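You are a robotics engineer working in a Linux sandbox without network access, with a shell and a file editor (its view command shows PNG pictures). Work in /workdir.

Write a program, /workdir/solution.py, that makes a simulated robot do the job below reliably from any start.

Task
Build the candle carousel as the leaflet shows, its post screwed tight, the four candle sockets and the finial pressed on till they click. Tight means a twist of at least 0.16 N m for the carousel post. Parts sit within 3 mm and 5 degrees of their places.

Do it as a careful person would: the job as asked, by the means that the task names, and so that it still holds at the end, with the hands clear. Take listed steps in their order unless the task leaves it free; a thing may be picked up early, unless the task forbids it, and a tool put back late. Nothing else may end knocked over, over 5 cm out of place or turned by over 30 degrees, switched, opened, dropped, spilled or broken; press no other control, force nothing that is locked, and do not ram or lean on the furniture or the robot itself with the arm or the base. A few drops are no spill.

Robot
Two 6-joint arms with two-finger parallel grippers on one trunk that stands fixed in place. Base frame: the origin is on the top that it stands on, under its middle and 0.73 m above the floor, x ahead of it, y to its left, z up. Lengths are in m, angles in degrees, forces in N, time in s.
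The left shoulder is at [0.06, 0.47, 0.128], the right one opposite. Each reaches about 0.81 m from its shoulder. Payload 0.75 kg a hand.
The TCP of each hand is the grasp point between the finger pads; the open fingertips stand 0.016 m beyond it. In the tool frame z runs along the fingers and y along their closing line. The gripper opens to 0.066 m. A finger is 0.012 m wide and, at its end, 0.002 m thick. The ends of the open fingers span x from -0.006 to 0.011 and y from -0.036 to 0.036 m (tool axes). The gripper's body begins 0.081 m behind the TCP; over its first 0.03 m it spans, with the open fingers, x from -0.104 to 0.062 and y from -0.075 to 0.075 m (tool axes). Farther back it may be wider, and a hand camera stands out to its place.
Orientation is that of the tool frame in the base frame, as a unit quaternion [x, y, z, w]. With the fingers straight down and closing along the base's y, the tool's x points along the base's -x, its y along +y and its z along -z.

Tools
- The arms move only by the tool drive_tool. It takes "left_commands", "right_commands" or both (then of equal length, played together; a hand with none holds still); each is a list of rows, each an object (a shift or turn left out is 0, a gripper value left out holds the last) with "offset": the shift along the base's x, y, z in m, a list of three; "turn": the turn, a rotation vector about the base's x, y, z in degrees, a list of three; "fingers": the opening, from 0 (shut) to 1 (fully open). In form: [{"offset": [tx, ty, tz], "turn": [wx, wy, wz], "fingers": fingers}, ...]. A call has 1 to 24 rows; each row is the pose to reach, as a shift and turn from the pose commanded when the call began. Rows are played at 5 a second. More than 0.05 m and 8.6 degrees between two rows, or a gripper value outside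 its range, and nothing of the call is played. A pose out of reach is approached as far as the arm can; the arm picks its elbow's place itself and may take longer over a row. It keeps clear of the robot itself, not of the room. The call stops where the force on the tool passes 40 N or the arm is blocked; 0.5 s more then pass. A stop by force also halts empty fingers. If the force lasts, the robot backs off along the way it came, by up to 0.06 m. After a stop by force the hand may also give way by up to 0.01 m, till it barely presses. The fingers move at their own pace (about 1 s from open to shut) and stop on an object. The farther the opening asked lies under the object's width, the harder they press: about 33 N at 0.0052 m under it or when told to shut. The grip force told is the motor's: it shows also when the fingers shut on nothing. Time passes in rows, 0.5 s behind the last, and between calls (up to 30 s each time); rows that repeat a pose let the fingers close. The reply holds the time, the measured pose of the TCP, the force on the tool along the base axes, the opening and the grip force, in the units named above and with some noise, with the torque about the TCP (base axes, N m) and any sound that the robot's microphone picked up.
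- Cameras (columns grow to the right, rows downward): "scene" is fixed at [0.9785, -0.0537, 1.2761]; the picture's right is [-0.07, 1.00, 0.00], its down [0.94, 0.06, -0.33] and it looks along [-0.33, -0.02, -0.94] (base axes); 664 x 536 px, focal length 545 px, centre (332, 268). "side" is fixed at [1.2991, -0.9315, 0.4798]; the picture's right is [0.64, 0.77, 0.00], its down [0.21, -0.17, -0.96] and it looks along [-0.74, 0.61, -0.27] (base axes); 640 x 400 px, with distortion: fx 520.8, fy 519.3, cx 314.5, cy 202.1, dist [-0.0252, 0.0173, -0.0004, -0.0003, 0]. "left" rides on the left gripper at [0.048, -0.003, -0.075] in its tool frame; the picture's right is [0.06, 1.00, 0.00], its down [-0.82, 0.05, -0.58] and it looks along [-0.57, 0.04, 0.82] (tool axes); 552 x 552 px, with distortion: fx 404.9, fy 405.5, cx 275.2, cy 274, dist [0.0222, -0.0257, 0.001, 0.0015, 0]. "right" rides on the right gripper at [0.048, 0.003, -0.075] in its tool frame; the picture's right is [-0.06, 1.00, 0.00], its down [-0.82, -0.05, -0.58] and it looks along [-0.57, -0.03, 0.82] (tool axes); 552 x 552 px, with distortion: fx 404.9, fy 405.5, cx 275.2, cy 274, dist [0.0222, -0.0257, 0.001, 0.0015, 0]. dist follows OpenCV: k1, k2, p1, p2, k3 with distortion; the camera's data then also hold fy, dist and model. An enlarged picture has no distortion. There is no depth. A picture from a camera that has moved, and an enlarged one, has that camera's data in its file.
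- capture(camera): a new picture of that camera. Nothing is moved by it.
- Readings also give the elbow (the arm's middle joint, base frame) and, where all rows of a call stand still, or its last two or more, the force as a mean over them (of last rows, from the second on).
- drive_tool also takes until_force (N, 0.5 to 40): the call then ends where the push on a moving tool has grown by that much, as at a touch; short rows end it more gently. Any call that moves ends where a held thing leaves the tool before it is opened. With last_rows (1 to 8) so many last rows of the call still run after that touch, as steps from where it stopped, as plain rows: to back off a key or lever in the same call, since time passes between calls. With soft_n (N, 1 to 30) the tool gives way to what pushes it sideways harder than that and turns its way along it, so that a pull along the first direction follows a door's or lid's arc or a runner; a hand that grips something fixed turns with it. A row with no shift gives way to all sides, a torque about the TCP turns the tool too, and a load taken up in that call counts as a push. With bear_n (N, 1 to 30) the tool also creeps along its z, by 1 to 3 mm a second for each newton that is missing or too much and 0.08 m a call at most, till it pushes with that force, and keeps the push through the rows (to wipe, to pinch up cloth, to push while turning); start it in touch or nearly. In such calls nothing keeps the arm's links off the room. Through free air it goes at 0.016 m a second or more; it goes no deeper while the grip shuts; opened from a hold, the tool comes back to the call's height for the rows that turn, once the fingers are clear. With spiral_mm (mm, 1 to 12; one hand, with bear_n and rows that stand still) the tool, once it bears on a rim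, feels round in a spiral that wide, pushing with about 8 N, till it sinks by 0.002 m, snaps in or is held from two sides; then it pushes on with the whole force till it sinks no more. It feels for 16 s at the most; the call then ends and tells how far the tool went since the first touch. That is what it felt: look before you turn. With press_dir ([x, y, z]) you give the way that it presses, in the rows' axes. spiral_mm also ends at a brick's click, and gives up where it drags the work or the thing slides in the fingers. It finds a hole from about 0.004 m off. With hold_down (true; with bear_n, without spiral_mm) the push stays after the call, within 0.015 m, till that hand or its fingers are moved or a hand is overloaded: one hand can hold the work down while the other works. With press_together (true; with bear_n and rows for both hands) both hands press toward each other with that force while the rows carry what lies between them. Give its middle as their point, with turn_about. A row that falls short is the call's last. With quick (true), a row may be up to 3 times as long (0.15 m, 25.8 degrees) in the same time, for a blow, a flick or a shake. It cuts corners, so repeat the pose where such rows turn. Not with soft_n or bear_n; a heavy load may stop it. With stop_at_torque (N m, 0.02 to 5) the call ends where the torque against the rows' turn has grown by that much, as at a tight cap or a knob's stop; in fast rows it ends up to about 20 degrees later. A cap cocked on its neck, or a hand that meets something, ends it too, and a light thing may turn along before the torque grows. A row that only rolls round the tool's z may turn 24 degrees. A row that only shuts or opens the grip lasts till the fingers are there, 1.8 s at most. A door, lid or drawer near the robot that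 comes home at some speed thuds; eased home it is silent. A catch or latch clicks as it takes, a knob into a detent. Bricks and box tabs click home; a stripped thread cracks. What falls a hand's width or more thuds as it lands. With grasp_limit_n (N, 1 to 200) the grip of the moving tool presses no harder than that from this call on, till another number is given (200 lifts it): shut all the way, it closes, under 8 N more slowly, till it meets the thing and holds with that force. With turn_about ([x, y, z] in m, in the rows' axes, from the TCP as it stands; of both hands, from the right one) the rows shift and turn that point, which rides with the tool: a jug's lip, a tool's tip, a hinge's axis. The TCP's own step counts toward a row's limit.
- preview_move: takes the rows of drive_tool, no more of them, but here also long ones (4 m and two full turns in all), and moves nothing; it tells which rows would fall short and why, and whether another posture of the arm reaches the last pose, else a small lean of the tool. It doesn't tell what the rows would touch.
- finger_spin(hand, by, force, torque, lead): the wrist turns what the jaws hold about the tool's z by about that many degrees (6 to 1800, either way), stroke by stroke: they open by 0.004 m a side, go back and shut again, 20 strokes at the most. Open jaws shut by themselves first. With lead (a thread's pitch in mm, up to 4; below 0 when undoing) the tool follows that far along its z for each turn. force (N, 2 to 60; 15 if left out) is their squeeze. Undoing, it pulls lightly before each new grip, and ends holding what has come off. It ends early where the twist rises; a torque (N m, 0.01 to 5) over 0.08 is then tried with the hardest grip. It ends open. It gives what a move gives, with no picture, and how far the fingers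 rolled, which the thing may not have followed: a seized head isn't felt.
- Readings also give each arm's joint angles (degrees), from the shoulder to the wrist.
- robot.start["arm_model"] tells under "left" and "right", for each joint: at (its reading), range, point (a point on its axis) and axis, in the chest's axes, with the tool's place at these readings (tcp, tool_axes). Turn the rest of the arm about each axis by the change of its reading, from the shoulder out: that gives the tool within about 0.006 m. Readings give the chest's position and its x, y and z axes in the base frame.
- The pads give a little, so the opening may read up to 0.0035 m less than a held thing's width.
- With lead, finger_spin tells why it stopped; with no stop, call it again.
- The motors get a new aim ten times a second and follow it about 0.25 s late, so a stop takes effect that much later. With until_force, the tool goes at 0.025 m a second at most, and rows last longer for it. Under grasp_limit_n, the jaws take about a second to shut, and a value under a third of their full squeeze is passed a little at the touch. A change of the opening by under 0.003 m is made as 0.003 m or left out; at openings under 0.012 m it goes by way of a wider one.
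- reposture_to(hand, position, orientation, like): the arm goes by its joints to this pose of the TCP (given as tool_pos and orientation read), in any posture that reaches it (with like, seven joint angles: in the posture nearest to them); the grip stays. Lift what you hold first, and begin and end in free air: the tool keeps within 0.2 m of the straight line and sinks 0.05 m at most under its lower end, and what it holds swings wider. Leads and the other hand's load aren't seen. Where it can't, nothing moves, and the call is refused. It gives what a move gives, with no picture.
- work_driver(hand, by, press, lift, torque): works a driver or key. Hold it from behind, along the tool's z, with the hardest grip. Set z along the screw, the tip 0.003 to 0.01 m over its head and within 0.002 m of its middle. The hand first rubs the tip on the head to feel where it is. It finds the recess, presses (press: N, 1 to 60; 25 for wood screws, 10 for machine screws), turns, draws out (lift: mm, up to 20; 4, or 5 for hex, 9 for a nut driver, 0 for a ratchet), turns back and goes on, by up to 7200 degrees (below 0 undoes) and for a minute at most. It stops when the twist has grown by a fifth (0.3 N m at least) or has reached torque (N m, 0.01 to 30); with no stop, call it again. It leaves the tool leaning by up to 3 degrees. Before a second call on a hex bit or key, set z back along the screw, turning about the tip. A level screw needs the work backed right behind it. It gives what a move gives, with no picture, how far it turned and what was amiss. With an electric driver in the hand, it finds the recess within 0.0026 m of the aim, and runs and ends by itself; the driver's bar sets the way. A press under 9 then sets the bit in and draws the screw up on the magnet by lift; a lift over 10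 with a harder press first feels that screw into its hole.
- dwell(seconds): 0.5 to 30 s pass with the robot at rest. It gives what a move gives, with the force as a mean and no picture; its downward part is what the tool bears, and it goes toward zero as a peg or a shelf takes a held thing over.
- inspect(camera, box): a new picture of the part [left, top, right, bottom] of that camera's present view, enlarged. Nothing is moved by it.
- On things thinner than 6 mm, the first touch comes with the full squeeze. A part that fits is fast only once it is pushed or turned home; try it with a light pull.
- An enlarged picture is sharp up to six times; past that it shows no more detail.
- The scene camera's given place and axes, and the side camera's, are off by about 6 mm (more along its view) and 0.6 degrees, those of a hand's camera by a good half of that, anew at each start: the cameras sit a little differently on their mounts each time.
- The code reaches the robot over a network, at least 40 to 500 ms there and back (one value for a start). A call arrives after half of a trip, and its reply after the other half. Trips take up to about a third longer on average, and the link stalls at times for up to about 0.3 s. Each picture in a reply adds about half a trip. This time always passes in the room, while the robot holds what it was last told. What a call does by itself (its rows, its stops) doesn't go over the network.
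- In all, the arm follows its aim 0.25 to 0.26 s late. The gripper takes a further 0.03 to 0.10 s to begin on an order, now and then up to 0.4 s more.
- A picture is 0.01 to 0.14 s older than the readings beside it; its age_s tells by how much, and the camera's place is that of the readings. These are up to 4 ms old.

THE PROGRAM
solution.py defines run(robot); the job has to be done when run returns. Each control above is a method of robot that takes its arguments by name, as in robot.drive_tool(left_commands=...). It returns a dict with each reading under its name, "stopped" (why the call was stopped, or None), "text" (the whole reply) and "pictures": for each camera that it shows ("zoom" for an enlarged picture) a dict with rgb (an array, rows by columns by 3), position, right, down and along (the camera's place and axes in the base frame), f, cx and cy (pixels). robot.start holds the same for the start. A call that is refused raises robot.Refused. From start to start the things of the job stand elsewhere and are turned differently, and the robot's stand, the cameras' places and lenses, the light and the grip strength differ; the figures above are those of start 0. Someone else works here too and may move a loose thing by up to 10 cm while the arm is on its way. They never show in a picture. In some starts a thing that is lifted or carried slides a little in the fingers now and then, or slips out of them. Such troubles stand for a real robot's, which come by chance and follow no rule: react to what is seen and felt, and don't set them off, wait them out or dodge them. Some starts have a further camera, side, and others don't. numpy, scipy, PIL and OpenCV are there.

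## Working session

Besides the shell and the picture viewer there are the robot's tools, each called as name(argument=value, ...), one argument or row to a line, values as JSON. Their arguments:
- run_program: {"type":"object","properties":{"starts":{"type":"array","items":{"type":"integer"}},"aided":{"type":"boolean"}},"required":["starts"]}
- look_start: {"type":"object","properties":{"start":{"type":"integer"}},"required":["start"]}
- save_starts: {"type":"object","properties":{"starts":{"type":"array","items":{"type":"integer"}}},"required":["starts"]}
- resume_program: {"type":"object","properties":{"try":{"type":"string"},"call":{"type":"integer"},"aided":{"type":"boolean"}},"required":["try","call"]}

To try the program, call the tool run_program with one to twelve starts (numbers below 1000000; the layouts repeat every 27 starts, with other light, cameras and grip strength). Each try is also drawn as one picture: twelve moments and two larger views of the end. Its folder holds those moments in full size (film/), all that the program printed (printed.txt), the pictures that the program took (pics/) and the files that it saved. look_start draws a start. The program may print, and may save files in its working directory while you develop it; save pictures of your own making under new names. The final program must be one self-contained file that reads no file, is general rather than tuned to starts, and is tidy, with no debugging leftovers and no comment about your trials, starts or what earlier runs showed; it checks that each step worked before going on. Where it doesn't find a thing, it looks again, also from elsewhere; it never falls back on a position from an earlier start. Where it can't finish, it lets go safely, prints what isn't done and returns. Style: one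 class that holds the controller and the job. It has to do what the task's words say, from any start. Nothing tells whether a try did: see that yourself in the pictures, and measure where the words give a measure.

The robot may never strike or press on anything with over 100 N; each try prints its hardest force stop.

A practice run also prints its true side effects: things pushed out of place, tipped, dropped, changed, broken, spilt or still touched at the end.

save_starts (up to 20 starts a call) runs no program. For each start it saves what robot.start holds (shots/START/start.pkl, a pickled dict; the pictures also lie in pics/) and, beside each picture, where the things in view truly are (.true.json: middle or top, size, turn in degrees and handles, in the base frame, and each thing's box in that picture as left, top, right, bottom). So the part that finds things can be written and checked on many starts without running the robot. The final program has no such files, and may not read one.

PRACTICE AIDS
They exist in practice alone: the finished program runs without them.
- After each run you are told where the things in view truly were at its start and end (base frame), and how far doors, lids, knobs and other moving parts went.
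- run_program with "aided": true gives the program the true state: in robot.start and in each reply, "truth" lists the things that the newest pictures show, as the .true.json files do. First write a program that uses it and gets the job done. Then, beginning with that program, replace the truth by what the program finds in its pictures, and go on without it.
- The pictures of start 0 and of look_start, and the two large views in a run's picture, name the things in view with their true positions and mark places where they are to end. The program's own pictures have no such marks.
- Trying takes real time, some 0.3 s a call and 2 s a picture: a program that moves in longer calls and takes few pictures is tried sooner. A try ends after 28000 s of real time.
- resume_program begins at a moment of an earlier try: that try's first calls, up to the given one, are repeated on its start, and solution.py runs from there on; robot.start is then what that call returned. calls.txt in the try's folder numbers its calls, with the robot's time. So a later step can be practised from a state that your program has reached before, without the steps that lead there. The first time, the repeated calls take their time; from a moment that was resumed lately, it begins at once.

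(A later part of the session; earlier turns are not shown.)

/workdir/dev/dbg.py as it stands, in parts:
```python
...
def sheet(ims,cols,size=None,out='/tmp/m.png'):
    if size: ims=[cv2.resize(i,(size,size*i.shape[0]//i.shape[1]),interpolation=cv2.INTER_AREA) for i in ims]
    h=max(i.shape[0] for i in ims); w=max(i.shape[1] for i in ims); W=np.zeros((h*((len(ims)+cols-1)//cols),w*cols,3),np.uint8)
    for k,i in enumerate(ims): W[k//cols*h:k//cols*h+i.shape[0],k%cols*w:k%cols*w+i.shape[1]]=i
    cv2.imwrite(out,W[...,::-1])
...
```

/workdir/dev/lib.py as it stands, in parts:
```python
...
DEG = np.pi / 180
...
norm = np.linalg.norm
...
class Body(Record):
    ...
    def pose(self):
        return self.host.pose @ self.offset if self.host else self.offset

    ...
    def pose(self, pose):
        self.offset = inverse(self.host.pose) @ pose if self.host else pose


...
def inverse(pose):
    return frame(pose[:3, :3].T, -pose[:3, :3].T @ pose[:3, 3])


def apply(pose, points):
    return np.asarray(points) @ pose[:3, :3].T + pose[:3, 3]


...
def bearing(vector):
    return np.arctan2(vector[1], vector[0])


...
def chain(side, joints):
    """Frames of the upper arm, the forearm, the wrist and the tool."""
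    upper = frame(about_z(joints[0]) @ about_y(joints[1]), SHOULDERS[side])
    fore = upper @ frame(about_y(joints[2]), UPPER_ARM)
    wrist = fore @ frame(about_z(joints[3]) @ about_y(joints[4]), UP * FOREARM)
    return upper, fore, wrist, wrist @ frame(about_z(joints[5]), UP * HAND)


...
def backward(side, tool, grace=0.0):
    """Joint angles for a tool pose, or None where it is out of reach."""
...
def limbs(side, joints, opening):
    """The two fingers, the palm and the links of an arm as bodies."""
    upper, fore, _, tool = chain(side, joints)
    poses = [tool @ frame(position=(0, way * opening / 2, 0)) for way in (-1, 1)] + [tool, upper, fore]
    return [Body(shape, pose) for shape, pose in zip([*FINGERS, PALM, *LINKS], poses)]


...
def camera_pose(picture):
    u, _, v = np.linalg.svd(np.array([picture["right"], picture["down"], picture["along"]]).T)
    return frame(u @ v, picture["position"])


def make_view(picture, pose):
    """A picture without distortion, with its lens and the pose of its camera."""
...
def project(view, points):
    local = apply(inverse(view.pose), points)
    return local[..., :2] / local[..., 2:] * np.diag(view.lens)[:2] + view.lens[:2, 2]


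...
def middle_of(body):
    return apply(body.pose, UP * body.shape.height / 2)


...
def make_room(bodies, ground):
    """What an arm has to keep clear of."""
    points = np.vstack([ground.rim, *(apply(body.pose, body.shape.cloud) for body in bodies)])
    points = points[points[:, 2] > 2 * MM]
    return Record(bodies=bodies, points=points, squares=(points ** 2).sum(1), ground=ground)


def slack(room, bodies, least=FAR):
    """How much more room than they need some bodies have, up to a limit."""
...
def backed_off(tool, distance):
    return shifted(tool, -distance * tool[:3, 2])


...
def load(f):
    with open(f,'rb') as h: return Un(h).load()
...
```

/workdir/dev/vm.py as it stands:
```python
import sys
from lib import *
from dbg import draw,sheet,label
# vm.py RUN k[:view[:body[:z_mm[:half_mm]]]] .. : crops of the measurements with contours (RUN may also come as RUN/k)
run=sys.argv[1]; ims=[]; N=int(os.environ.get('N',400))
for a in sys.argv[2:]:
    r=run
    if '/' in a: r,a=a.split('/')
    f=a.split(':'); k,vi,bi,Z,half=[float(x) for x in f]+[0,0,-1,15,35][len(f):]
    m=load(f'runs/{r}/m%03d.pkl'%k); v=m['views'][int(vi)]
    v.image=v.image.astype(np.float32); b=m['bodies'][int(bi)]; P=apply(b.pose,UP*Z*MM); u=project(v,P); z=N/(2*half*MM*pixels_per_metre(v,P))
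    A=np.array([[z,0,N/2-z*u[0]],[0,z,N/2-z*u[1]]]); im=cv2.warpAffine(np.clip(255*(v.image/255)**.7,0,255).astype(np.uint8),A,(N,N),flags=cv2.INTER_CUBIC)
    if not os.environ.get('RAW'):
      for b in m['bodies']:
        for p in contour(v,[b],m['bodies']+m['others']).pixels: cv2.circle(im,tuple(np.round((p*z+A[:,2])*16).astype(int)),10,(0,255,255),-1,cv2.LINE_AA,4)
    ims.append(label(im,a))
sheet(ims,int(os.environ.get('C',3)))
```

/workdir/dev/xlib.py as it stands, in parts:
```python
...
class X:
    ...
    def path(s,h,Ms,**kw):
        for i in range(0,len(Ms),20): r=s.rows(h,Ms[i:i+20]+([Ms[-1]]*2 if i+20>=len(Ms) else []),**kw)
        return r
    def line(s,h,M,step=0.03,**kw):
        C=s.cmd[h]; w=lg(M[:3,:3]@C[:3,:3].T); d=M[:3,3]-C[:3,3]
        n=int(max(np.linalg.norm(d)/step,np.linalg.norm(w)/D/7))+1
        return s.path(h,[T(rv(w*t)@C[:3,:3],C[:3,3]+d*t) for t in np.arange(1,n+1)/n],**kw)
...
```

View /tmp/m.png

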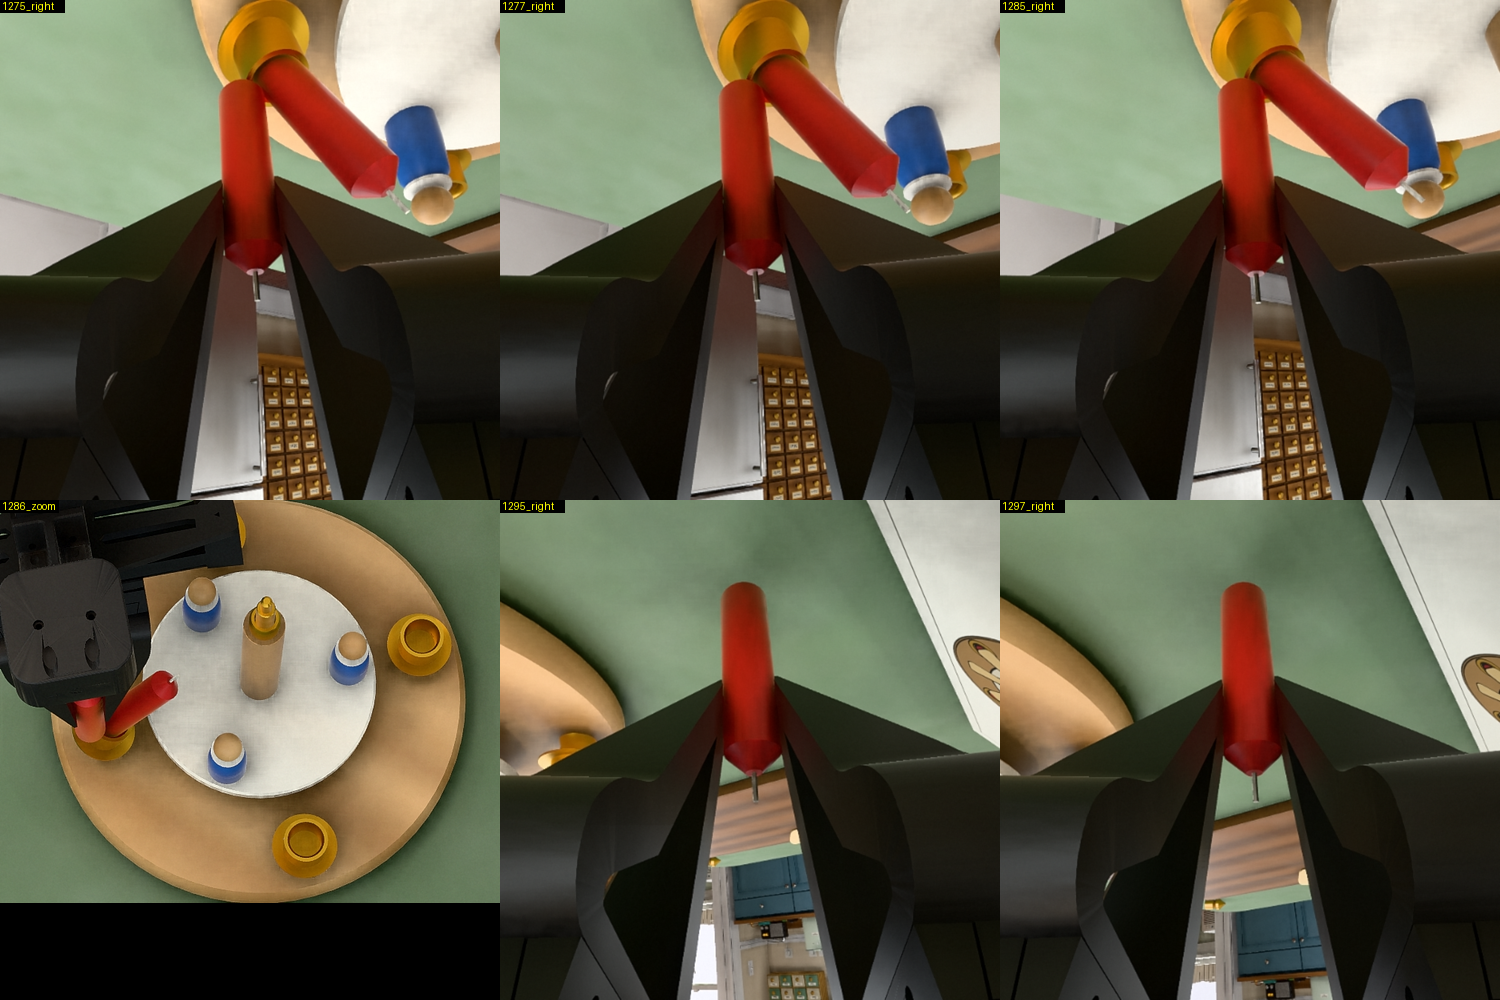

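```bash
cd /workdir/dev; cat > t_lf.py <<'E'
import json,sys,glob
from lib import *
from dbg import draw,sheet,label
from PIL import Image
def pic(f):
    p=json.load(open(f+'.json')); p['rgb']=np.array(Image.open(f+'.png').convert('RGB')); return p
ims=[]
for s in (9,1):
    R='runs/031_start%d/'%s
    st=load(sorted(glob.glob(R+'c[0-9]*.pkl'),key=lambda f:int(f.split('/c')[-1][:-4]))[6])
    lf=st['leaflet'][0]; print(lf.pose[:3,3],bearing(lf.pose[:3,0])/DEG,lf.shape.solids[0].vertices.max(0))
    for cam in ('scene','side'):
        if not os.path.exists(R+'pics/000_%s.png'%cam): continue
        p=pic(R+'pics/000_'+cam); v=make_view(p,st['eye'] if cam=='scene' else camera_pose(p))
        im=np.ascontiguousarray(cv2.resize(v.image.astype(np.uint8),None,fx=1.3,fy=1.3))
        for a,b in lf.shape.solids[0].ends:
            u=project(v,apply(lf.pose,[a,b]))*1.3; cv2.line(im,tuple(u[0].astype(int)),tuple(u[1].astype(int)),(255,0,0),1)
        ims.append(im)
sheet(ims,2)
E
python t_lf.py; grep -i -A3 "leaflet" shots/9/pics/000_scene.true.json | head -40; python -c "
import json
for t in json.load(open('/workdir/shots/9/pics/000_scene.true.json')): 
    if 'carousel' not in str(t.get('name')) : print(t)
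" 2>&1 | cut -c1-300 | head
```

```text
[ 0.31 -0.04  0.  ] 4.492473756572838 [0.   0.21 0.26]
[0.26 0.04 0.  ] 5.425049357591311 [0.   0.21 0.26]
Traceback (most recent call last):
  File "<string>", line 4, in <module>
    if 'carousel' not in str(t.get('name')) : print(t)
                             ^^^^^
AttributeError: 'str' object has no attribute 'get'
```

View /tmp/m.png

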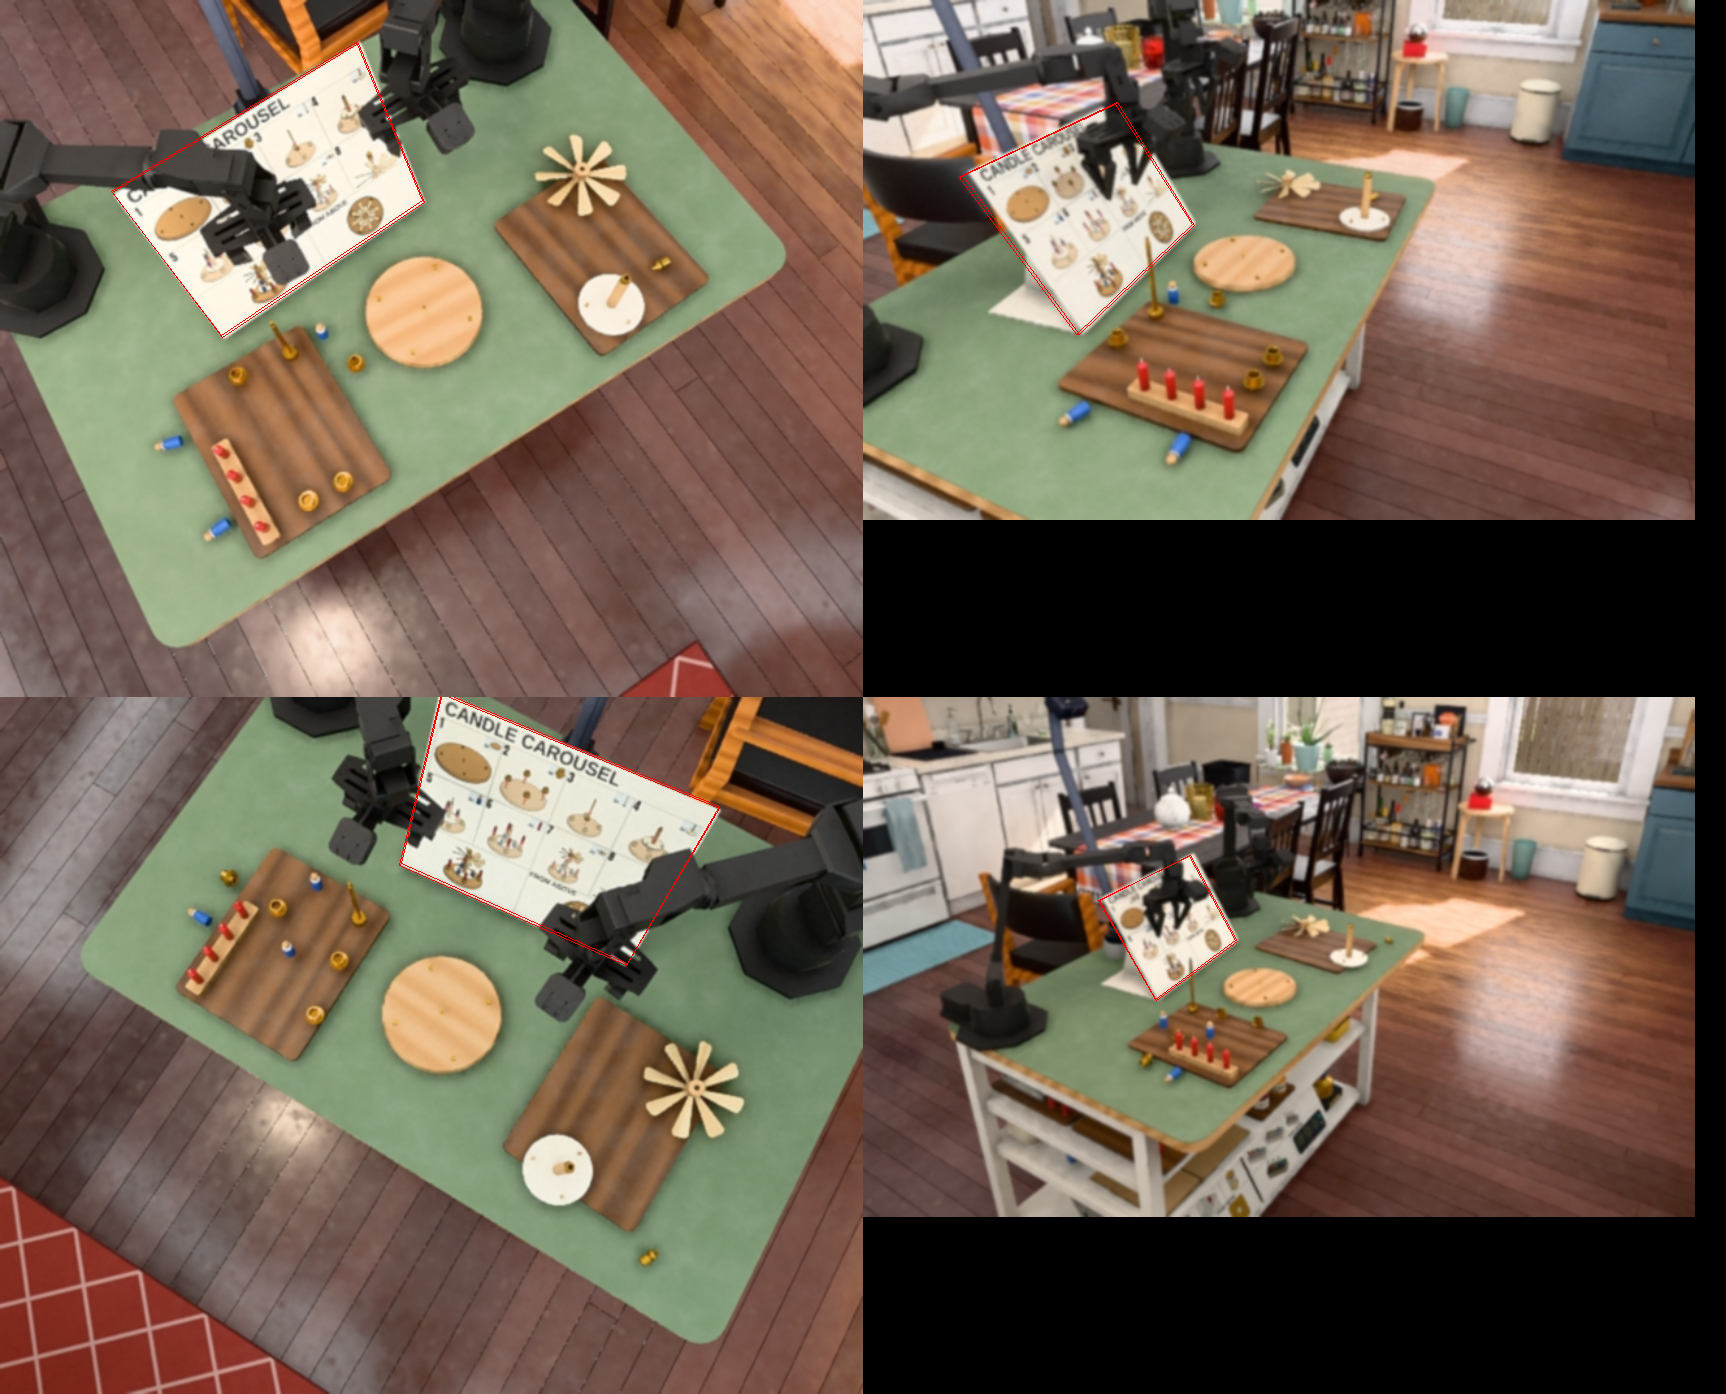

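```bash
cd /workdir/dev; cat > t_lf2.py <<'E'
import json,sys,glob
from lib import *
def state(R,call):
    fs=sorted(glob.glob(R+'c[0-9]*.pkl'),key=lambda f:int(f.split('/c')[-1][:-4])); return load([f for f in fs if int(f.split('/c')[-1][:-4])<=call][-1])
for s,call,k,side in ((9,414,40,'right'),(9,398,38,'right'),(1,1261,126,'right')):
    R='runs/031_start%d/'%s; st=state(R,call); m=load(R+'m%03d.pkl'%k); lf=st['leaflet'][0]
    j=backward(side,m['t0'],20*DEG); print(s,call,(j/DEG).round(1),m['t0'][:3,3], 'offs',(st['arms'][side].offsets/DEG).round(1))
    room=make_room([lf],st['ground'])
    print([round(slack(room,[b],.2)*1e3+b.shape.margin*1e3) for b in limbs(side,j,.02)])
    P=apply(inverse(chain(side,j)[0]),room.points); P=P[(P[:,2]>0.05)&(P[:,2]<.33)]; print(P[np.argsort(np.hypot(P[:,0],P[:,1]))[:3]]*1e3)
E
python t_lf2.py; awk -F'[][ ]' '$2>=895 && $2<=945' runs/031_start0/log.txt | sed 's/; the commanded.*//' | cut -c1-170; ls runs/031_start9/film; sed -n '414,416p;525,526p' runs/031_start9/calls.txt
```

```text
9 414 [ 51.1  48.7  56.4  38.7  43.  -58.6] [0.41 0.1  0.06] offs [-1.   0.1 -0.2  2.1  0.9  0.9]
[47, 47, 51, 14, 21]
[[ 54.72  45.61 254.91]
 [ 58.76  43.86 253.57]
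 [ 54.7   49.24 250.35]]
9 398 [ 51.1  48.2  55.6  37.9  44.3 -57.5] [0.41 0.1  0.07] offs [-1.   0.1 -0.2  2.1  0.9  0.9]
[56, 56, 56, 14, 23]
[[ 57.09  45.51 254.41]
 [ 61.12  43.76 253.03]
 [ 57.03  49.14 249.84]]
1 1261 [67.1 29.8 78.5  1.6 47.2  5.6] [0.28 0.06 0.08] offs [ 0.3  0.5 -0.4 -2.   3.2  0.2]
[39, 22, 10, 105, 40]
[[190.32  49.28 255.21]
 [189.75  53.68 251.43]
 [193.26  47.15 252.38]]
[896 2449s]   grip [-1.1 -0.6  0.1  0.2 -0.2 -0.1] w16.6 G33  vs(0.1 0.9 0.3 t1/0)
[899 2465s]   grip [ 0.1 -0.  -0.5  0.1 -0.5 -0.1] w16.6 G33  vs(-1.4 -0.4 -0.9 t1/0)
[907 2487s]   m84 tool 1.6mm 0.2d | turn 0.1mm 0.6d m0.73 vs(-0.8 -1.1 -0.3 t0/0 y1) | figu 1.7mm 0.2d m0.83 vs(-1.6 -0.5 0.0 t1/0)
[915 2508s]   m85 tool 0.5mm 0.3d | turn 0.2mm 0.1d m0.72 vs(-0.8 -1.1 -0.1 t0/0 y1) | figu 0.6mm 0.2d m0.82 vs(-1.6 -0.9 0.8 t1/0)
[923 2531s]   m86 tool 0.4mm 0.1d | turn 0.2mm 0.0d m0.71 vs(-0.7 -1.1 0.1 t0/0 y1) | figu 0.4mm 0.1d m0.82 vs(-1.0 -0.9 1.3 t0/0)
[924 2535s]   !! stopped in row 4 (right hand): the arm was blocked
[924 2535s] SETBACK the right arm was stopped in row 4 (right hand): the arm was blocked
[932 2569s]   grip [-0.8 -0.1  1.4  0.6 -2.4 -0.4] w16.6 G33  vs(-0.8 0.2 -1.1 t3/0)
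00_0s.png
01_105s.png
02_276s.png
03_604s.png
04_852s.png
05_1250s.png
06_1804s.png
07_2016s.png
08_2420s.png
09_2644s.png
10_3086s.png
11_3273s.png
414 769.2 s inspect
415 771.3 s drive_tool
416 772.9 s drive_tool
525 964.5 s capture
526 968.6 s drive_tool
```

```bash
cd /workdir/dev; cat > t_lf2.py <<'E'
import json,sys,glob
from lib import *
def state(R,call):
    fs=sorted(glob.glob(R+'c[0-9]*.pkl'),key=lambda f:int(f.split('/c')[-1][:-4])); return load([f for f in fs if int(f.split('/c')[-1][:-4])<=call][-1])
def near(s,call,k,side,fwd=0,run='031',op=.02):
    R='runs/%s_start%d/'%(run,s); st=state(R,call); m=load(R+'m%03d.pkl'%k); lf=st['leaflet'][0]
    j=backward(side,backed_off(m['t0'],-fwd),20*DEG); print(s,call,(j/DEG).round(1),m['t0'][:3,3])
    out=[]
    for b in [lf]+m['others']+m['bodies'][:-1]:
        P=apply(b.pose,b.shape.cloud)
        for n,l in zip(('f','f','palm','upper','fore'),limbs(side,j,op)):
            Q=apply(inverse(l.pose),P); d=np.min([(Q@S.planes[:,:3].T+S.planes[:,3]).max(1) for S in l.shape.blocks],0); out.append((round(d.min()*1e3),n,getattr(b.shape,'name','leaflet'),(Q[d.argmin()]*1e3).round().tolist()))
    for o in sorted(out)[:4]: print('   ',o)
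if __name__=='__main__':
    near(1,1261,126,'right',.05); near(0,923,86,'right'); near(8,1260,int(sys.argv[1]),sys.argv[2])
E
awk -F'[][ ]' '$2>=1160 && $2<=1420' runs/031_start8/log.txt | sed 's/; the commanded.*//' | cut -c1-140
```

```text
[1160 3030s]   grip [ 2.   0.2 -0.8 -0.1  1.7 -0. ] w12.7 G23  vs(2.9 -5.2 2.0 t1/0)
[1165 3041s]   lowered 4 calls [ 0.3 -0.   3.8  0.1 -0.1 -0.1]
[1169 3048s]   m122 tool 0.8mm 0.1d | cand 1.3mm 2.4d m0.86 vs(3.3 -3.5 0.7 t2/0)
[1171 3054s] SURVEY c1171 done 12
[1173 3060s]   base 0.0mm 0.0d m0.86  vs(2.6 -4.1 0.0 t0/0 y0) pics 2 lost [] unseen [] short []
[1173 3061s] CHOOSE candle left lean20 c0.0 [321.   1.   1.]  -> seat [545. 129.  27.] 
[1177 3073s]   m123 tool 0.2mm 0.0d | cand 2.8mm 1.9d m0.86 vs(3.6 -5.7 -1.4 t0/0)
[1179 3076s]   m124 tool 0.4mm 0.0d | cand 0.3mm 0.2d m0.79 vs(3.6 -5.6 -1.1 t0/0)
[1184 3086s]   grip [ 1.2  0.1 -1.6 -0.7  0.5  0.3] w12.7 G23  vs(3.3 -4.5 0.5 t0/0)
[1186 3095s]   grip [-2.3  0.2  1.6 -0.1 -1.8  0.1] w12.7 G23  vs(5.1 -7.3 0.2 t2/0)
[1189 3100s]   m125 tool 0.9mm 0.2d | base 0.1mm 0.0d m0.84 vs(2.6 -4.1 -0.1 t0/0 y0) | cand 1.0mm 0.1d m0.83 vs(5.7 -7.6 -0.6 t0/0)
[1197 3117s]   m126 tool 0.4mm 0.0d | base 0.1mm 0.0d m0.83 vs(2.5 -4.1 -0.2 t0/0 y0) | cand 0.3mm 0.2d m0.80 vs(5.2 -7.3 -1.2 t0/0)
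[1203 3138s]   lowered 3 calls [ 0.2 -0.7 13.6 -0.3 -0.3  0.1]
[1205 3142s]   m127 tool 0.1mm 0.0d | base 0.1mm 0.0d m0.84 vs(2.5 -4.1 -0.2 t0/0 y0) | cand 1.5mm 2.1d m0.77 vs(5.8 -7.5 -0.2 t2/0)
[1208 3151s]   m128 tool 0.2mm 0.1d | base 0.0mm 0.0d m0.85 vs(2.5 -4.1 -0.3 t0/0 y0) | cand 0.3mm 0.2d m0.79 vs(6.0 -7.1 -0.1 t2/0)
[1216 3169s]   m129 tool 0.1mm 0.1d | base 0.1mm 0.0d m0.83 vs(2.5 -4.1 -0.3 t0/0 y0) | cand 0.2mm 0.1d m0.79 vs(5.2 -7.6 -0.5 t0/0)
[1219 3174s]   m130 tool 0.6mm 0.1d | base 0.0mm 0.0d m0.84 vs(2.5 -4.1 -0.3 t0/0 y0) | cand 0.6mm 0.1d m0.76 vs(5.7 -7.3 0.1 t0/0)
[1223 3193s]   lowered 4 calls [-1.1  0.3 13.5 -0.  -0.4  0.2]
[1225 3196s]   m131 tool 0.5mm 0.0d | base 0.0mm 0.0d m0.83 vs(2.4 -4.0 -0.3 t0/0 y0) | cand 1.6mm 2.9d m0.74 vs(5.9 -7.6 -0.4 t3/0)
[1228 3205s]   m132 tool 0.2mm 0.1d | base 0.0mm 0.0d m0.84 vs(3.4 -4.0 -0.4 t0/0 y0) | cand 1.3mm 1.3d m0.80 vs(6.0 -7.1 -0.1 t4/0)
[1236 3222s]   m133 tool 0.6mm 0.1d | base 0.0mm 0.0d m0.84 vs(3.4 -4.0 -0.4 t0/0 y0) | cand 2.4mm 1.2d m0.77 vs(5.1 -5.6 0.2 t1/0)
[1245 3258s]   lowered 6 calls [ 0.8 -1.  -0.1 -0.5 -0.3  0.1]
[1247 3262s]   m134 tool 0.7mm 0.2d | base 0.6mm 0.3d m0.84 vs(3.0 -4.7 -0.4 t0/0 y-1) | cand 0.4mm 0.2d m0.78 vs(5.2 -6.2 0.3 t0/0)
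[1250 3273s]   m135 tool 0.5mm 0.2d | base 0.1mm 0.0d m0.84 vs(3.1 -4.7 -0.3 t0/0 y-1) | cand 1.2mm 0.3d m0.76 vs(4.4 -6.1 0.3 t0/0)
[1255 3282s]   m136 tool 0.2mm 0.1d | base 0.1mm 0.0d m0.85 vs(3.1 -4.7 -0.2 t0/0 y-1) | cand 0.2mm 0.2d m0.75 vs(4.3 -5.4 0.4 t0/0)
[1259 3301s]   lowered 4 calls [ 0.3 -0.6 12.7 -0.4 -0.3 -0. ]
[1261 3305s]   m137 tool 0.6mm 0.2d | base 0.1mm 0.1d m0.83 vs(3.0 -4.6 -0.1 t0/0 y-0) | cand 1.3mm 2.2d m0.71 vs(4.3 -5.7 0.7 t2/0)
[1262 3311s] SETBACK the candle does not go onto its seat
[1264 3319s]   grip [-0.1 -0.2  0.3  0.2  0.2 -0.1] w12.7 G23  vs(2.2 -5.5 1.1 t0/0)
[1269 3329s]   lowered 4 calls [-0.5 -0.6  3.  -0.1 -0.  -0.1]
[1273 3336s]   m138 tool 0.5mm 0.0d | cand 1.1mm 0.1d m0.87 vs(2.4 -5.2 0.0 t0/0)
[1275 3342s] SURVEY c1275 done 12
[1277 3348s]   base 0.1mm 0.0d m0.83  vs(3.0 -4.6 0.0 t0/0 y-0) pics 2 lost [] unseen [] short []
[1277 3349s] CHOOSE candle left lean20 c0.0 [384. -47.   1.]  -> seat [544. 130.  28.] 
[1281 3361s]   m139 tool 0.1mm 0.0d | cand 1.4mm 0.2d m0.85 vs(2.5 -5.4 -1.4 t0/0)
[1283 3364s]   m140 tool 0.4mm 0.0d | cand 0.4mm 0.3d m0.81 vs(2.6 -5.6 -1.0 t0/0)
[1289 3374s]   grip [ 0.1 -0.8 -1.2  0.6  0.8 -0.2] w12.6 G22  vs(2.5 -5.2 0.4 t1/0)
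[1291 3383s]   grip [-4.4  0.4  2.1 -0.4 -4.5  0.2] w12.6 G23  vs(6.0 -7.7 -0.2 t5/0)
[1294 3388s]   m141 tool 0.8mm 0.2d | base 0.1mm 0.0d m0.83 vs(3.0 -4.6 0.1 t0/0 y-0) | cand 1.0mm 0.3d m0.77 vs(6.2 -7.4 -1.3 t0/0)
[1302 3403s]   m142 tool 0.3mm 0.1d | base 0.1mm 0.0d m0.84 vs(3.1 -4.6 0.1 t0/0 y-0) | cand 0.1mm 0.5d m0.82 vs(6.8 -7.6 -0.9 t1/0)
[1307 3418s]   lowered 3 calls [ 0.2 -0.4 13.4 -0.1 -0.3 -0.2]
[1309 3422s]   m143 tool 0.1mm 0.1d | base 0.1mm 0.0d m0.83 vs(3.1 -4.6 0.2 t0/0 y-0) | cand 1.0mm 1.2d m0.80 vs(6.7 -8.2 -0.4 t1/0)
[1312 3430s]   m144 tool 0.4mm 0.1d | base 0.0mm 0.0d m0.84 vs(3.1 -4.6 0.2 t0/0 y-0) | cand 0.3mm 0.5d m0.83 vs(6.8 -7.8 -1.2 t1/0)
[1320 3446s]   m145 tool 0.1mm 0.1d | base 0.0mm 0.0d m0.83 vs(3.1 -4.6 0.2 t0/0 y-0) | cand 0.3mm 0.3d m0.82 vs(6.2 -8.1 -0.4 t0/0)
[1326 3457s]   m146 tool 0.3mm 0.1d | base 0.0mm 0.0d m0.84 vs(3.1 -4.6 0.3 t0/0 y-0) | cand 0.3mm 0.1d m0.78 vs(6.4 -7.6 -0.7 t0/0)
[1335 3484s]   lowered 3 calls [ 0.5 -0.4 13.7 -0.3 -0.4 -0. ]
[1337 3487s]   m147 tool 0.2mm 0.2d | base 0.0mm 0.0d m0.84 vs(3.1 -4.6 0.3 t0/0 y-0) | cand 1.2mm 1.4d m0.78 vs(5.9 -8.2 0.1 t1/0)
[1340 3496s]   m148 tool 0.5mm 0.1d | base 0.0mm 0.0d m0.84 vs(3.1 -4.6 0.3 t0/0 y-0) | cand 0.3mm 0.1d m0.80 vs(6.3 -7.5 -0.3 t0/0)
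[1345 3505s]   m149 tool 0.3mm 0.1d | base 0.0mm 0.0d m0.84 vs(3.1 -4.6 0.3 t0/0 y-0) | cand 0.3mm 0.2d m0.81 vs(6.0 -7.4 -0.7 t0/0)
[1352 3525s]   lowered 4 calls [ 0.1 -0.1 13.9 -0.  -0.   0. ]
[1354 3528s]   m150 tool 0.2mm 0.1d | base 0.0mm 0.1d m0.84 vs(3.2 -4.7 0.3 t0/0 y-0) | cand 1.3mm 1.8d m0.80 vs(6.7 -7.8 0.2 t2/0)
[1357 3537s]   m151 tool 0.3mm 0.2d | base 0.0mm 0.0d m0.85 vs(3.2 -4.7 0.3 t0/0 y-1) | cand 0.5mm 0.8d m0.81 vs(6.1 -7.7 -0.7 t2/0)
[1362 3547s]   m152 tool 0.7mm 0.2d | base 0.0mm 0.0d m0.84 vs(3.2 -4.7 0.2 t0/0 y-1) | cand 0.8mm 0.1d m0.73 vs(5.9 -7.1 0.5 t0/0)
[1369 3571s]   lowered 4 calls [ 0.7 -0.5 14.  -0.3 -0.3 -0.1]
[1371 3574s]   m153 tool 0.2mm 0.1d | base 0.0mm 0.0d m0.83 vs(3.2 -4.7 0.2 t0/0 y-1) | cand 0.6mm 1.0d m0.75 vs(5.8 -7.6 0.4 t1/0)
[1372 3580s] SETBACK the candle does not go onto its seat
[1374 3589s]   grip [ 1.3 -0.1 -0.9  0.   1.   0. ] w12.7 G23  vs(3.8 -5.8 1.0 t1/0)
[1379 3600s]   lowered 4 calls [ 0.3 -0.2  2.8 -0.2 -0.1  0.1]
[1383 3607s]   m154 tool 0.5mm 0.0d | cand 1.1mm 1.1d m0.83 vs(3.3 -6.3 -0.4 t1/0)
[1385 3613s] SURVEY c1385 done 12
[1387 3618s]   base 0.3mm 0.0d m0.86  vs(3.1 -4.6 0.0 t0/0 y-0) pics 2 lost [] unseen [] short []
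[1387 3620s] CHOOSE candle left lean25 c0.0 [322.   0.   0.]  -> seat [544. 130.  28.] 
[1391 3631s]   m155 tool 0.1mm 0.0d | cand 1.4mm 1.7d m0.83 vs(3.3 -6.3 -1.4 t0/0)
[1393 3634s]   m156 tool 0.4mm 0.1d | cand 0.3mm 0.3d m0.79 vs(3.3 -6.2 -1.1 t0/0)
[1399 3645s]   grip [-0.  -0.2  0.  -0.2 -1.2  0.1] w12.7 G23  vs(3.2 -5.0 0.4 t1/0)
[1401 3655s]   grip [-1.1  0.   0.9 -0.  -0.8  0. ] w12.7 G23  vs(5.8 -7.9 -0.8 t1/0)
[1405 3662s]   m157 tool 0.9mm 0.1d | base 0.1mm 0.0d m0.85 vs(3.1 -4.7 0.1 t0/0 y-0) | cand 0.8mm 0.4d m0.68 vs(5.7 -6.7 -0.5 t0/0)
[1410 3671s]   m158 tool 0.3mm 0.1d | base 0.0mm 0.0d m0.85 vs(3.1 -4.7 0.1 t0/0 y-0) | cand 0.4mm 0.4d m0.72 vs(6.1 -6.8 -0.5 t0/0)
[1414 3686s]   lowered 4 calls [ 0.5 -0.1 14.2 -0.2 -0.3  0. ]
[1416 3690s]   m159 tool 0.4mm 0.0d | base 0.0mm 0.0d m0.84 vs(3.1 -4.7 0.1 t0/0 y-0) | cand 0.6mm 1.2d m0.75 vs(6.6 -7.1 0.2 t1/0)
[1419 3699s]   m160 tool 0.1mm 0.1d | base 0.0mm 0.0d m0.84 vs(3.1 -4.7 0.2 t0/0 y-0) | cand 0.2mm 0.2d m0.74 vs(6.0 -6.8 -0.3 t1/0)
```

```bash
cd /workdir/dev; python t_lf2.py 137 left; N=560 C=3 python vm.py 031_start8 140:0:-1:30:42 142:0:-1:30:42 142:1:-1:30:42 143:0:-1:30:42 134:0:-1:30:42 134:1:-1:30:42
```

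```text
1 1261 [67.3 37.  75.   1.6 43.4  5.6] [0.28 0.06 0.08]
    (0, 'palm', 'leaflet', [20.0, 77.0, -79.0])
    (9, 'f', 'leaflet', [32.0, 41.0, -52.0])
    (25, 'fore', 'leaflet', [47.0, 49.0, 87.0])
    (28, 'f', 'leaflet', [34.0, 22.0, 27.0])
0 923 [ 60.7  48.6  49.2 -15.   50.7  27.9] [0.42 0.09 0.08]
    (8, 'f', 'turntable', [-24.0, -26.0, -27.0])
    (11, 'f', 'turntable', [14.0, -8.0, 26.0])
    (12, 'f', 'post', [-24.0, -29.0, -20.0])
    (14, 'upper', 'leaflet', [92.0, 53.0, 261.0])
8 1260 [-32.   33.6  71.6 -12.   49.9  25.9] [0.54 0.13 0.09]
    (18, 'palm', 'post', [-39.0, -79.0, -57.0])
    (24, 'f', 'socket', [26.0, -17.0, 39.0])
    (24, 'f', 'socket', [26.0, 3.0, 39.0])
    (25, 'f', 'turntable', [-26.0, -58.0, -29.0])
```

View /tmp/m.png

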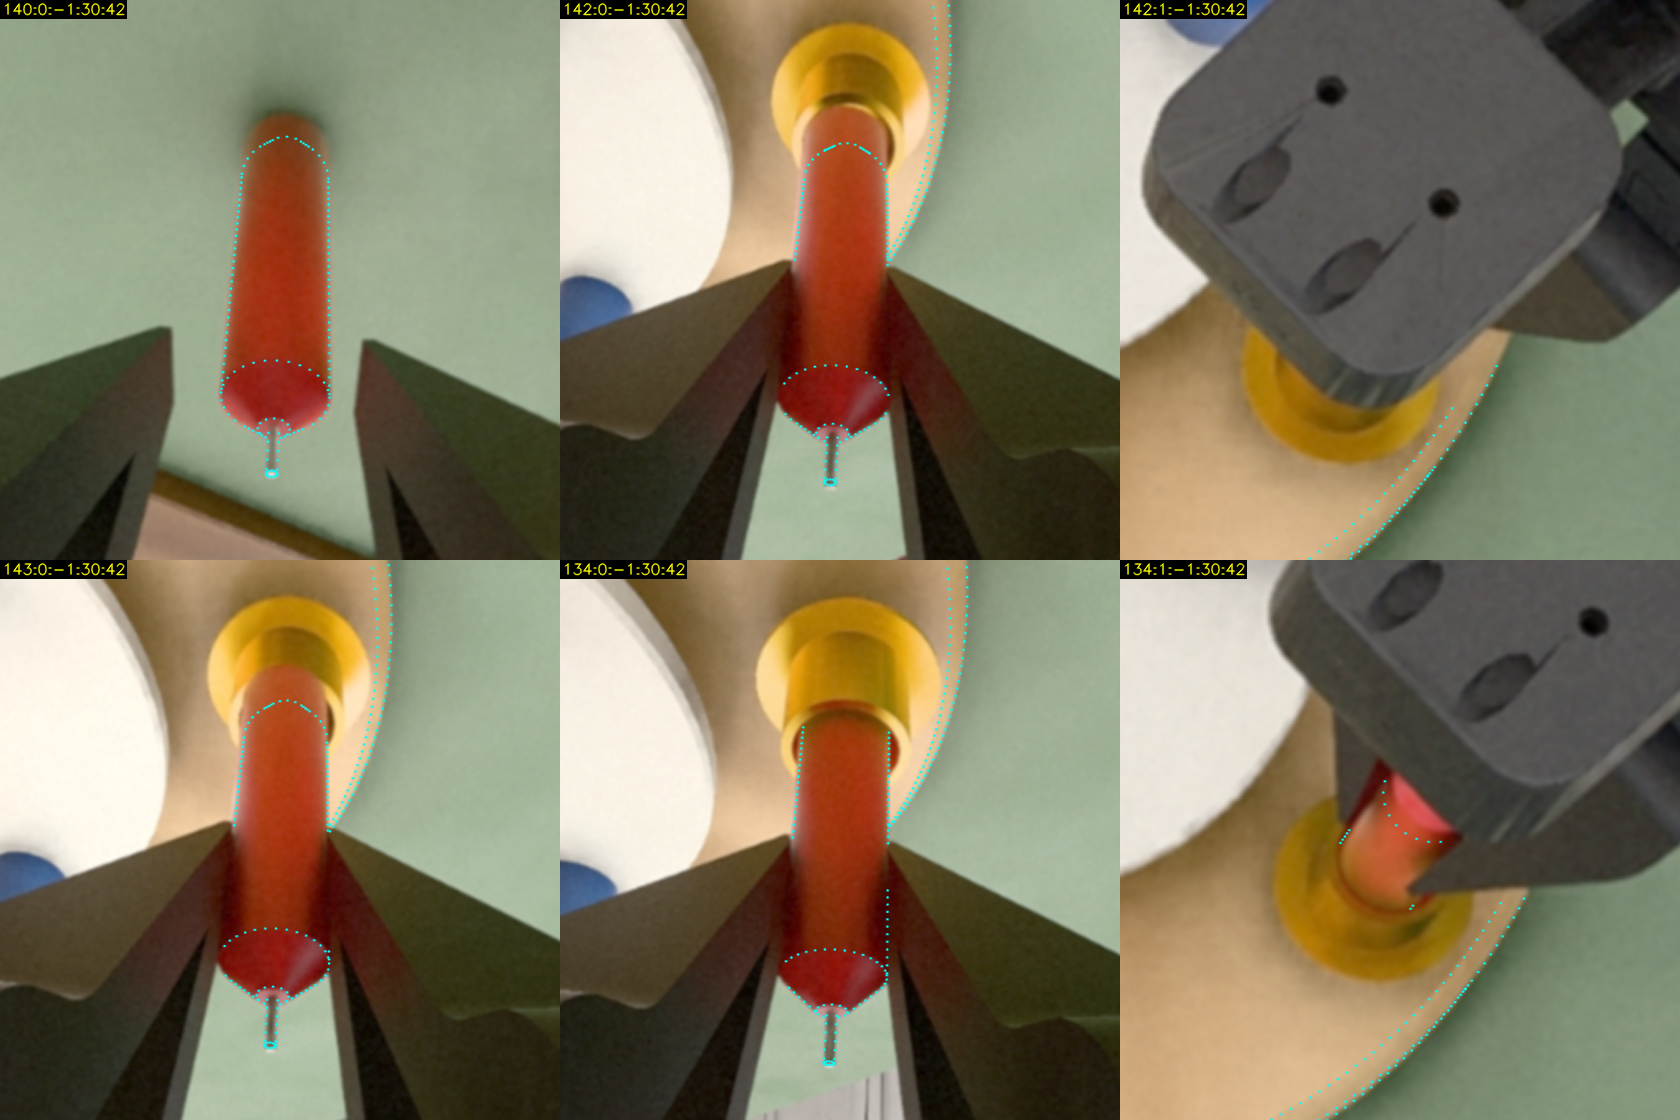

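```bash
cd /workdir/dev; python - <<'E'
import json,glob,cv2,numpy as np
for s in (0,1,3,8,9,13):
    T=json.load(open(f'shots/{s}/pics/000_scene.true.json'))
    T=T if isinstance(T,list) else [v for v in T.values() if isinstance(v,list)][0]
    print(s,[(t['name'][9:],t['size']) for t in T if 'candle' in t['name'] and 'socket' not in t['name']][:2])
E
ls runs/031_start1/pics | tail -400 | grep -E "^13[0-2].*zoom.png"; RAW=1 N=400 C=4 python vm.py 031_start8 140:0:-1:5:16 139:0:-1:5:16 138:0:-1:5:16 142:0:-1:5:16 031_start1/107:0:-1:5:16 031_start1/112:0:-1:5:16 031_start1/147:0:-1:5:16 031_start1/149:0:-1:5:16; cp /tmp/m.png /tmp/a.png; python - <<'E'
import cv2,numpy as np
a=cv2.imread('/tmp/a.png'); b=cv2.imread('/workdir/runs/031_start1/pics/1241_right.png')[0:200,200:552]; c=cv2.imread('/workdir/runs/031_start1/pics/1249_right.png')[0:200,200:552]
d=np.hstack([cv2.resize(x,(800,455),interpolation=cv2.INTER_CUBIC) for x in (b,c)]); cv2.imwrite('/tmp/m.png',np.vstack([a,d]))
E
```

```text
0 [('candle', [0.014, 0.014, 0.059]), ('candle', [0.014, 0.014, 0.059])]
1 [('candle', [0.014, 0.014, 0.059]), ('candle', [0.014, 0.014, 0.059])]
3 [('candle', [0.014, 0.014, 0.059]), ('candle', [0.014, 0.014, 0.059])]
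8 [('candle', [0.014, 0.014, 0.059]), ('candle', [0.014, 0.014, 0.059])]
9 [('candle', [0.014, 0.014, 0.059]), ('candle', [0.014, 0.014, 0.059])]
13 [('candle', [0.014, 0.014, 0.059]), ('candle', [0.014, 0.014, 0.059])]
```

View /tmp/m.png

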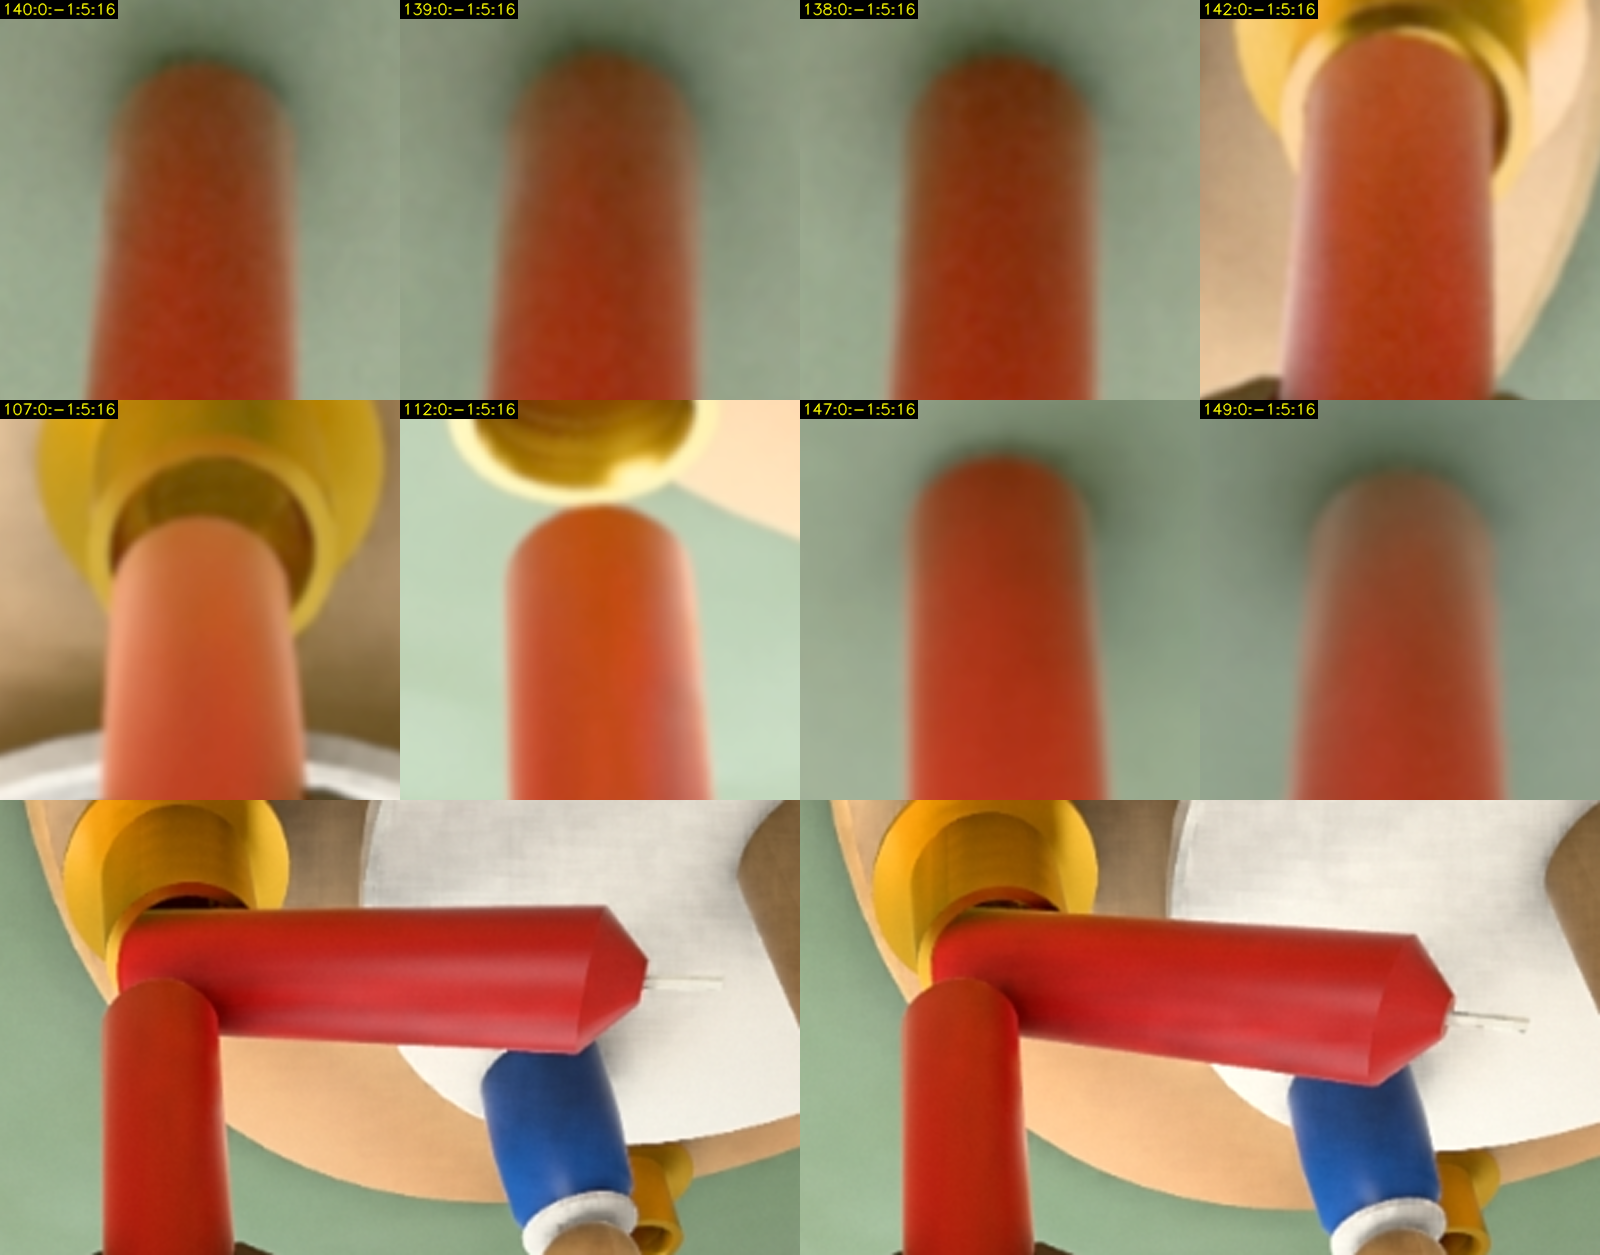

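```bash
cd /workdir/dev; cat > t_cand.py <<'E'
from lib import *
import lib
for s,ks in ((8,(122,124,138,140,156,134)),(1,(147,149,109,111))):
    for k in ks:
        m=load(f'runs/031_start{s}/m%03d.pkl'%k); b=m['bodies'][-1]
        t=min((t for t in m['truth'] if t['name']=='carousel candle' or ('candle' in t['name'] and 'socket' not in t['name'])),key=lambda t:norm(np.array(t['centre'])-middle_of(b)))
        print(s,k,t['centre'],t['size'],t.get('tilt'),(b.pose[:3,3]*1e3).round(1))
E
python t_cand.py
```

```text
8 122 [0.319, 0.005, 0.03] [0.014, 0.014, 0.059] 0 [321.4   0.7   1.2]
8 124 [0.319, 0.005, 0.03] [0.014, 0.014, 0.059] 0 [322.6  -0.8  -0.6]
8 138 [0.382, -0.042, 0.03] [0.014, 0.014, 0.059] 0 [384.3 -47.2   0.5]
8 140 [0.382, -0.042, 0.03] [0.014, 0.014, 0.059] 0 [384.5 -47.5  -0.5]
8 156 [0.318, 0.007, 0.03] [0.014, 0.014, 0.059] 0 [321.2   0.8  -0.6]
8 134 [0.54, 0.134, 0.056] [0.014, 0.014, 0.059] 1 [545.4 127.6  26.8]
1 147 [0.326, 0.063, 0.03] [0.014, 0.014, 0.059] 0 [321.1  64.3  -2.7]
1 149 [0.326, 0.063, 0.03] [0.014, 0.014, 0.059] 0 [320.3  60.6  -2.3]
1 109 [0.424, -0.021, 0.057] [0.014, 0.014, 0.059] 1 [416.9 -24.   27.7]
1 111 [0.641, -0.335, 0.04] [0.014, 0.014, 0.059] 0 [ 635.4 -338.3    9.4]
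```

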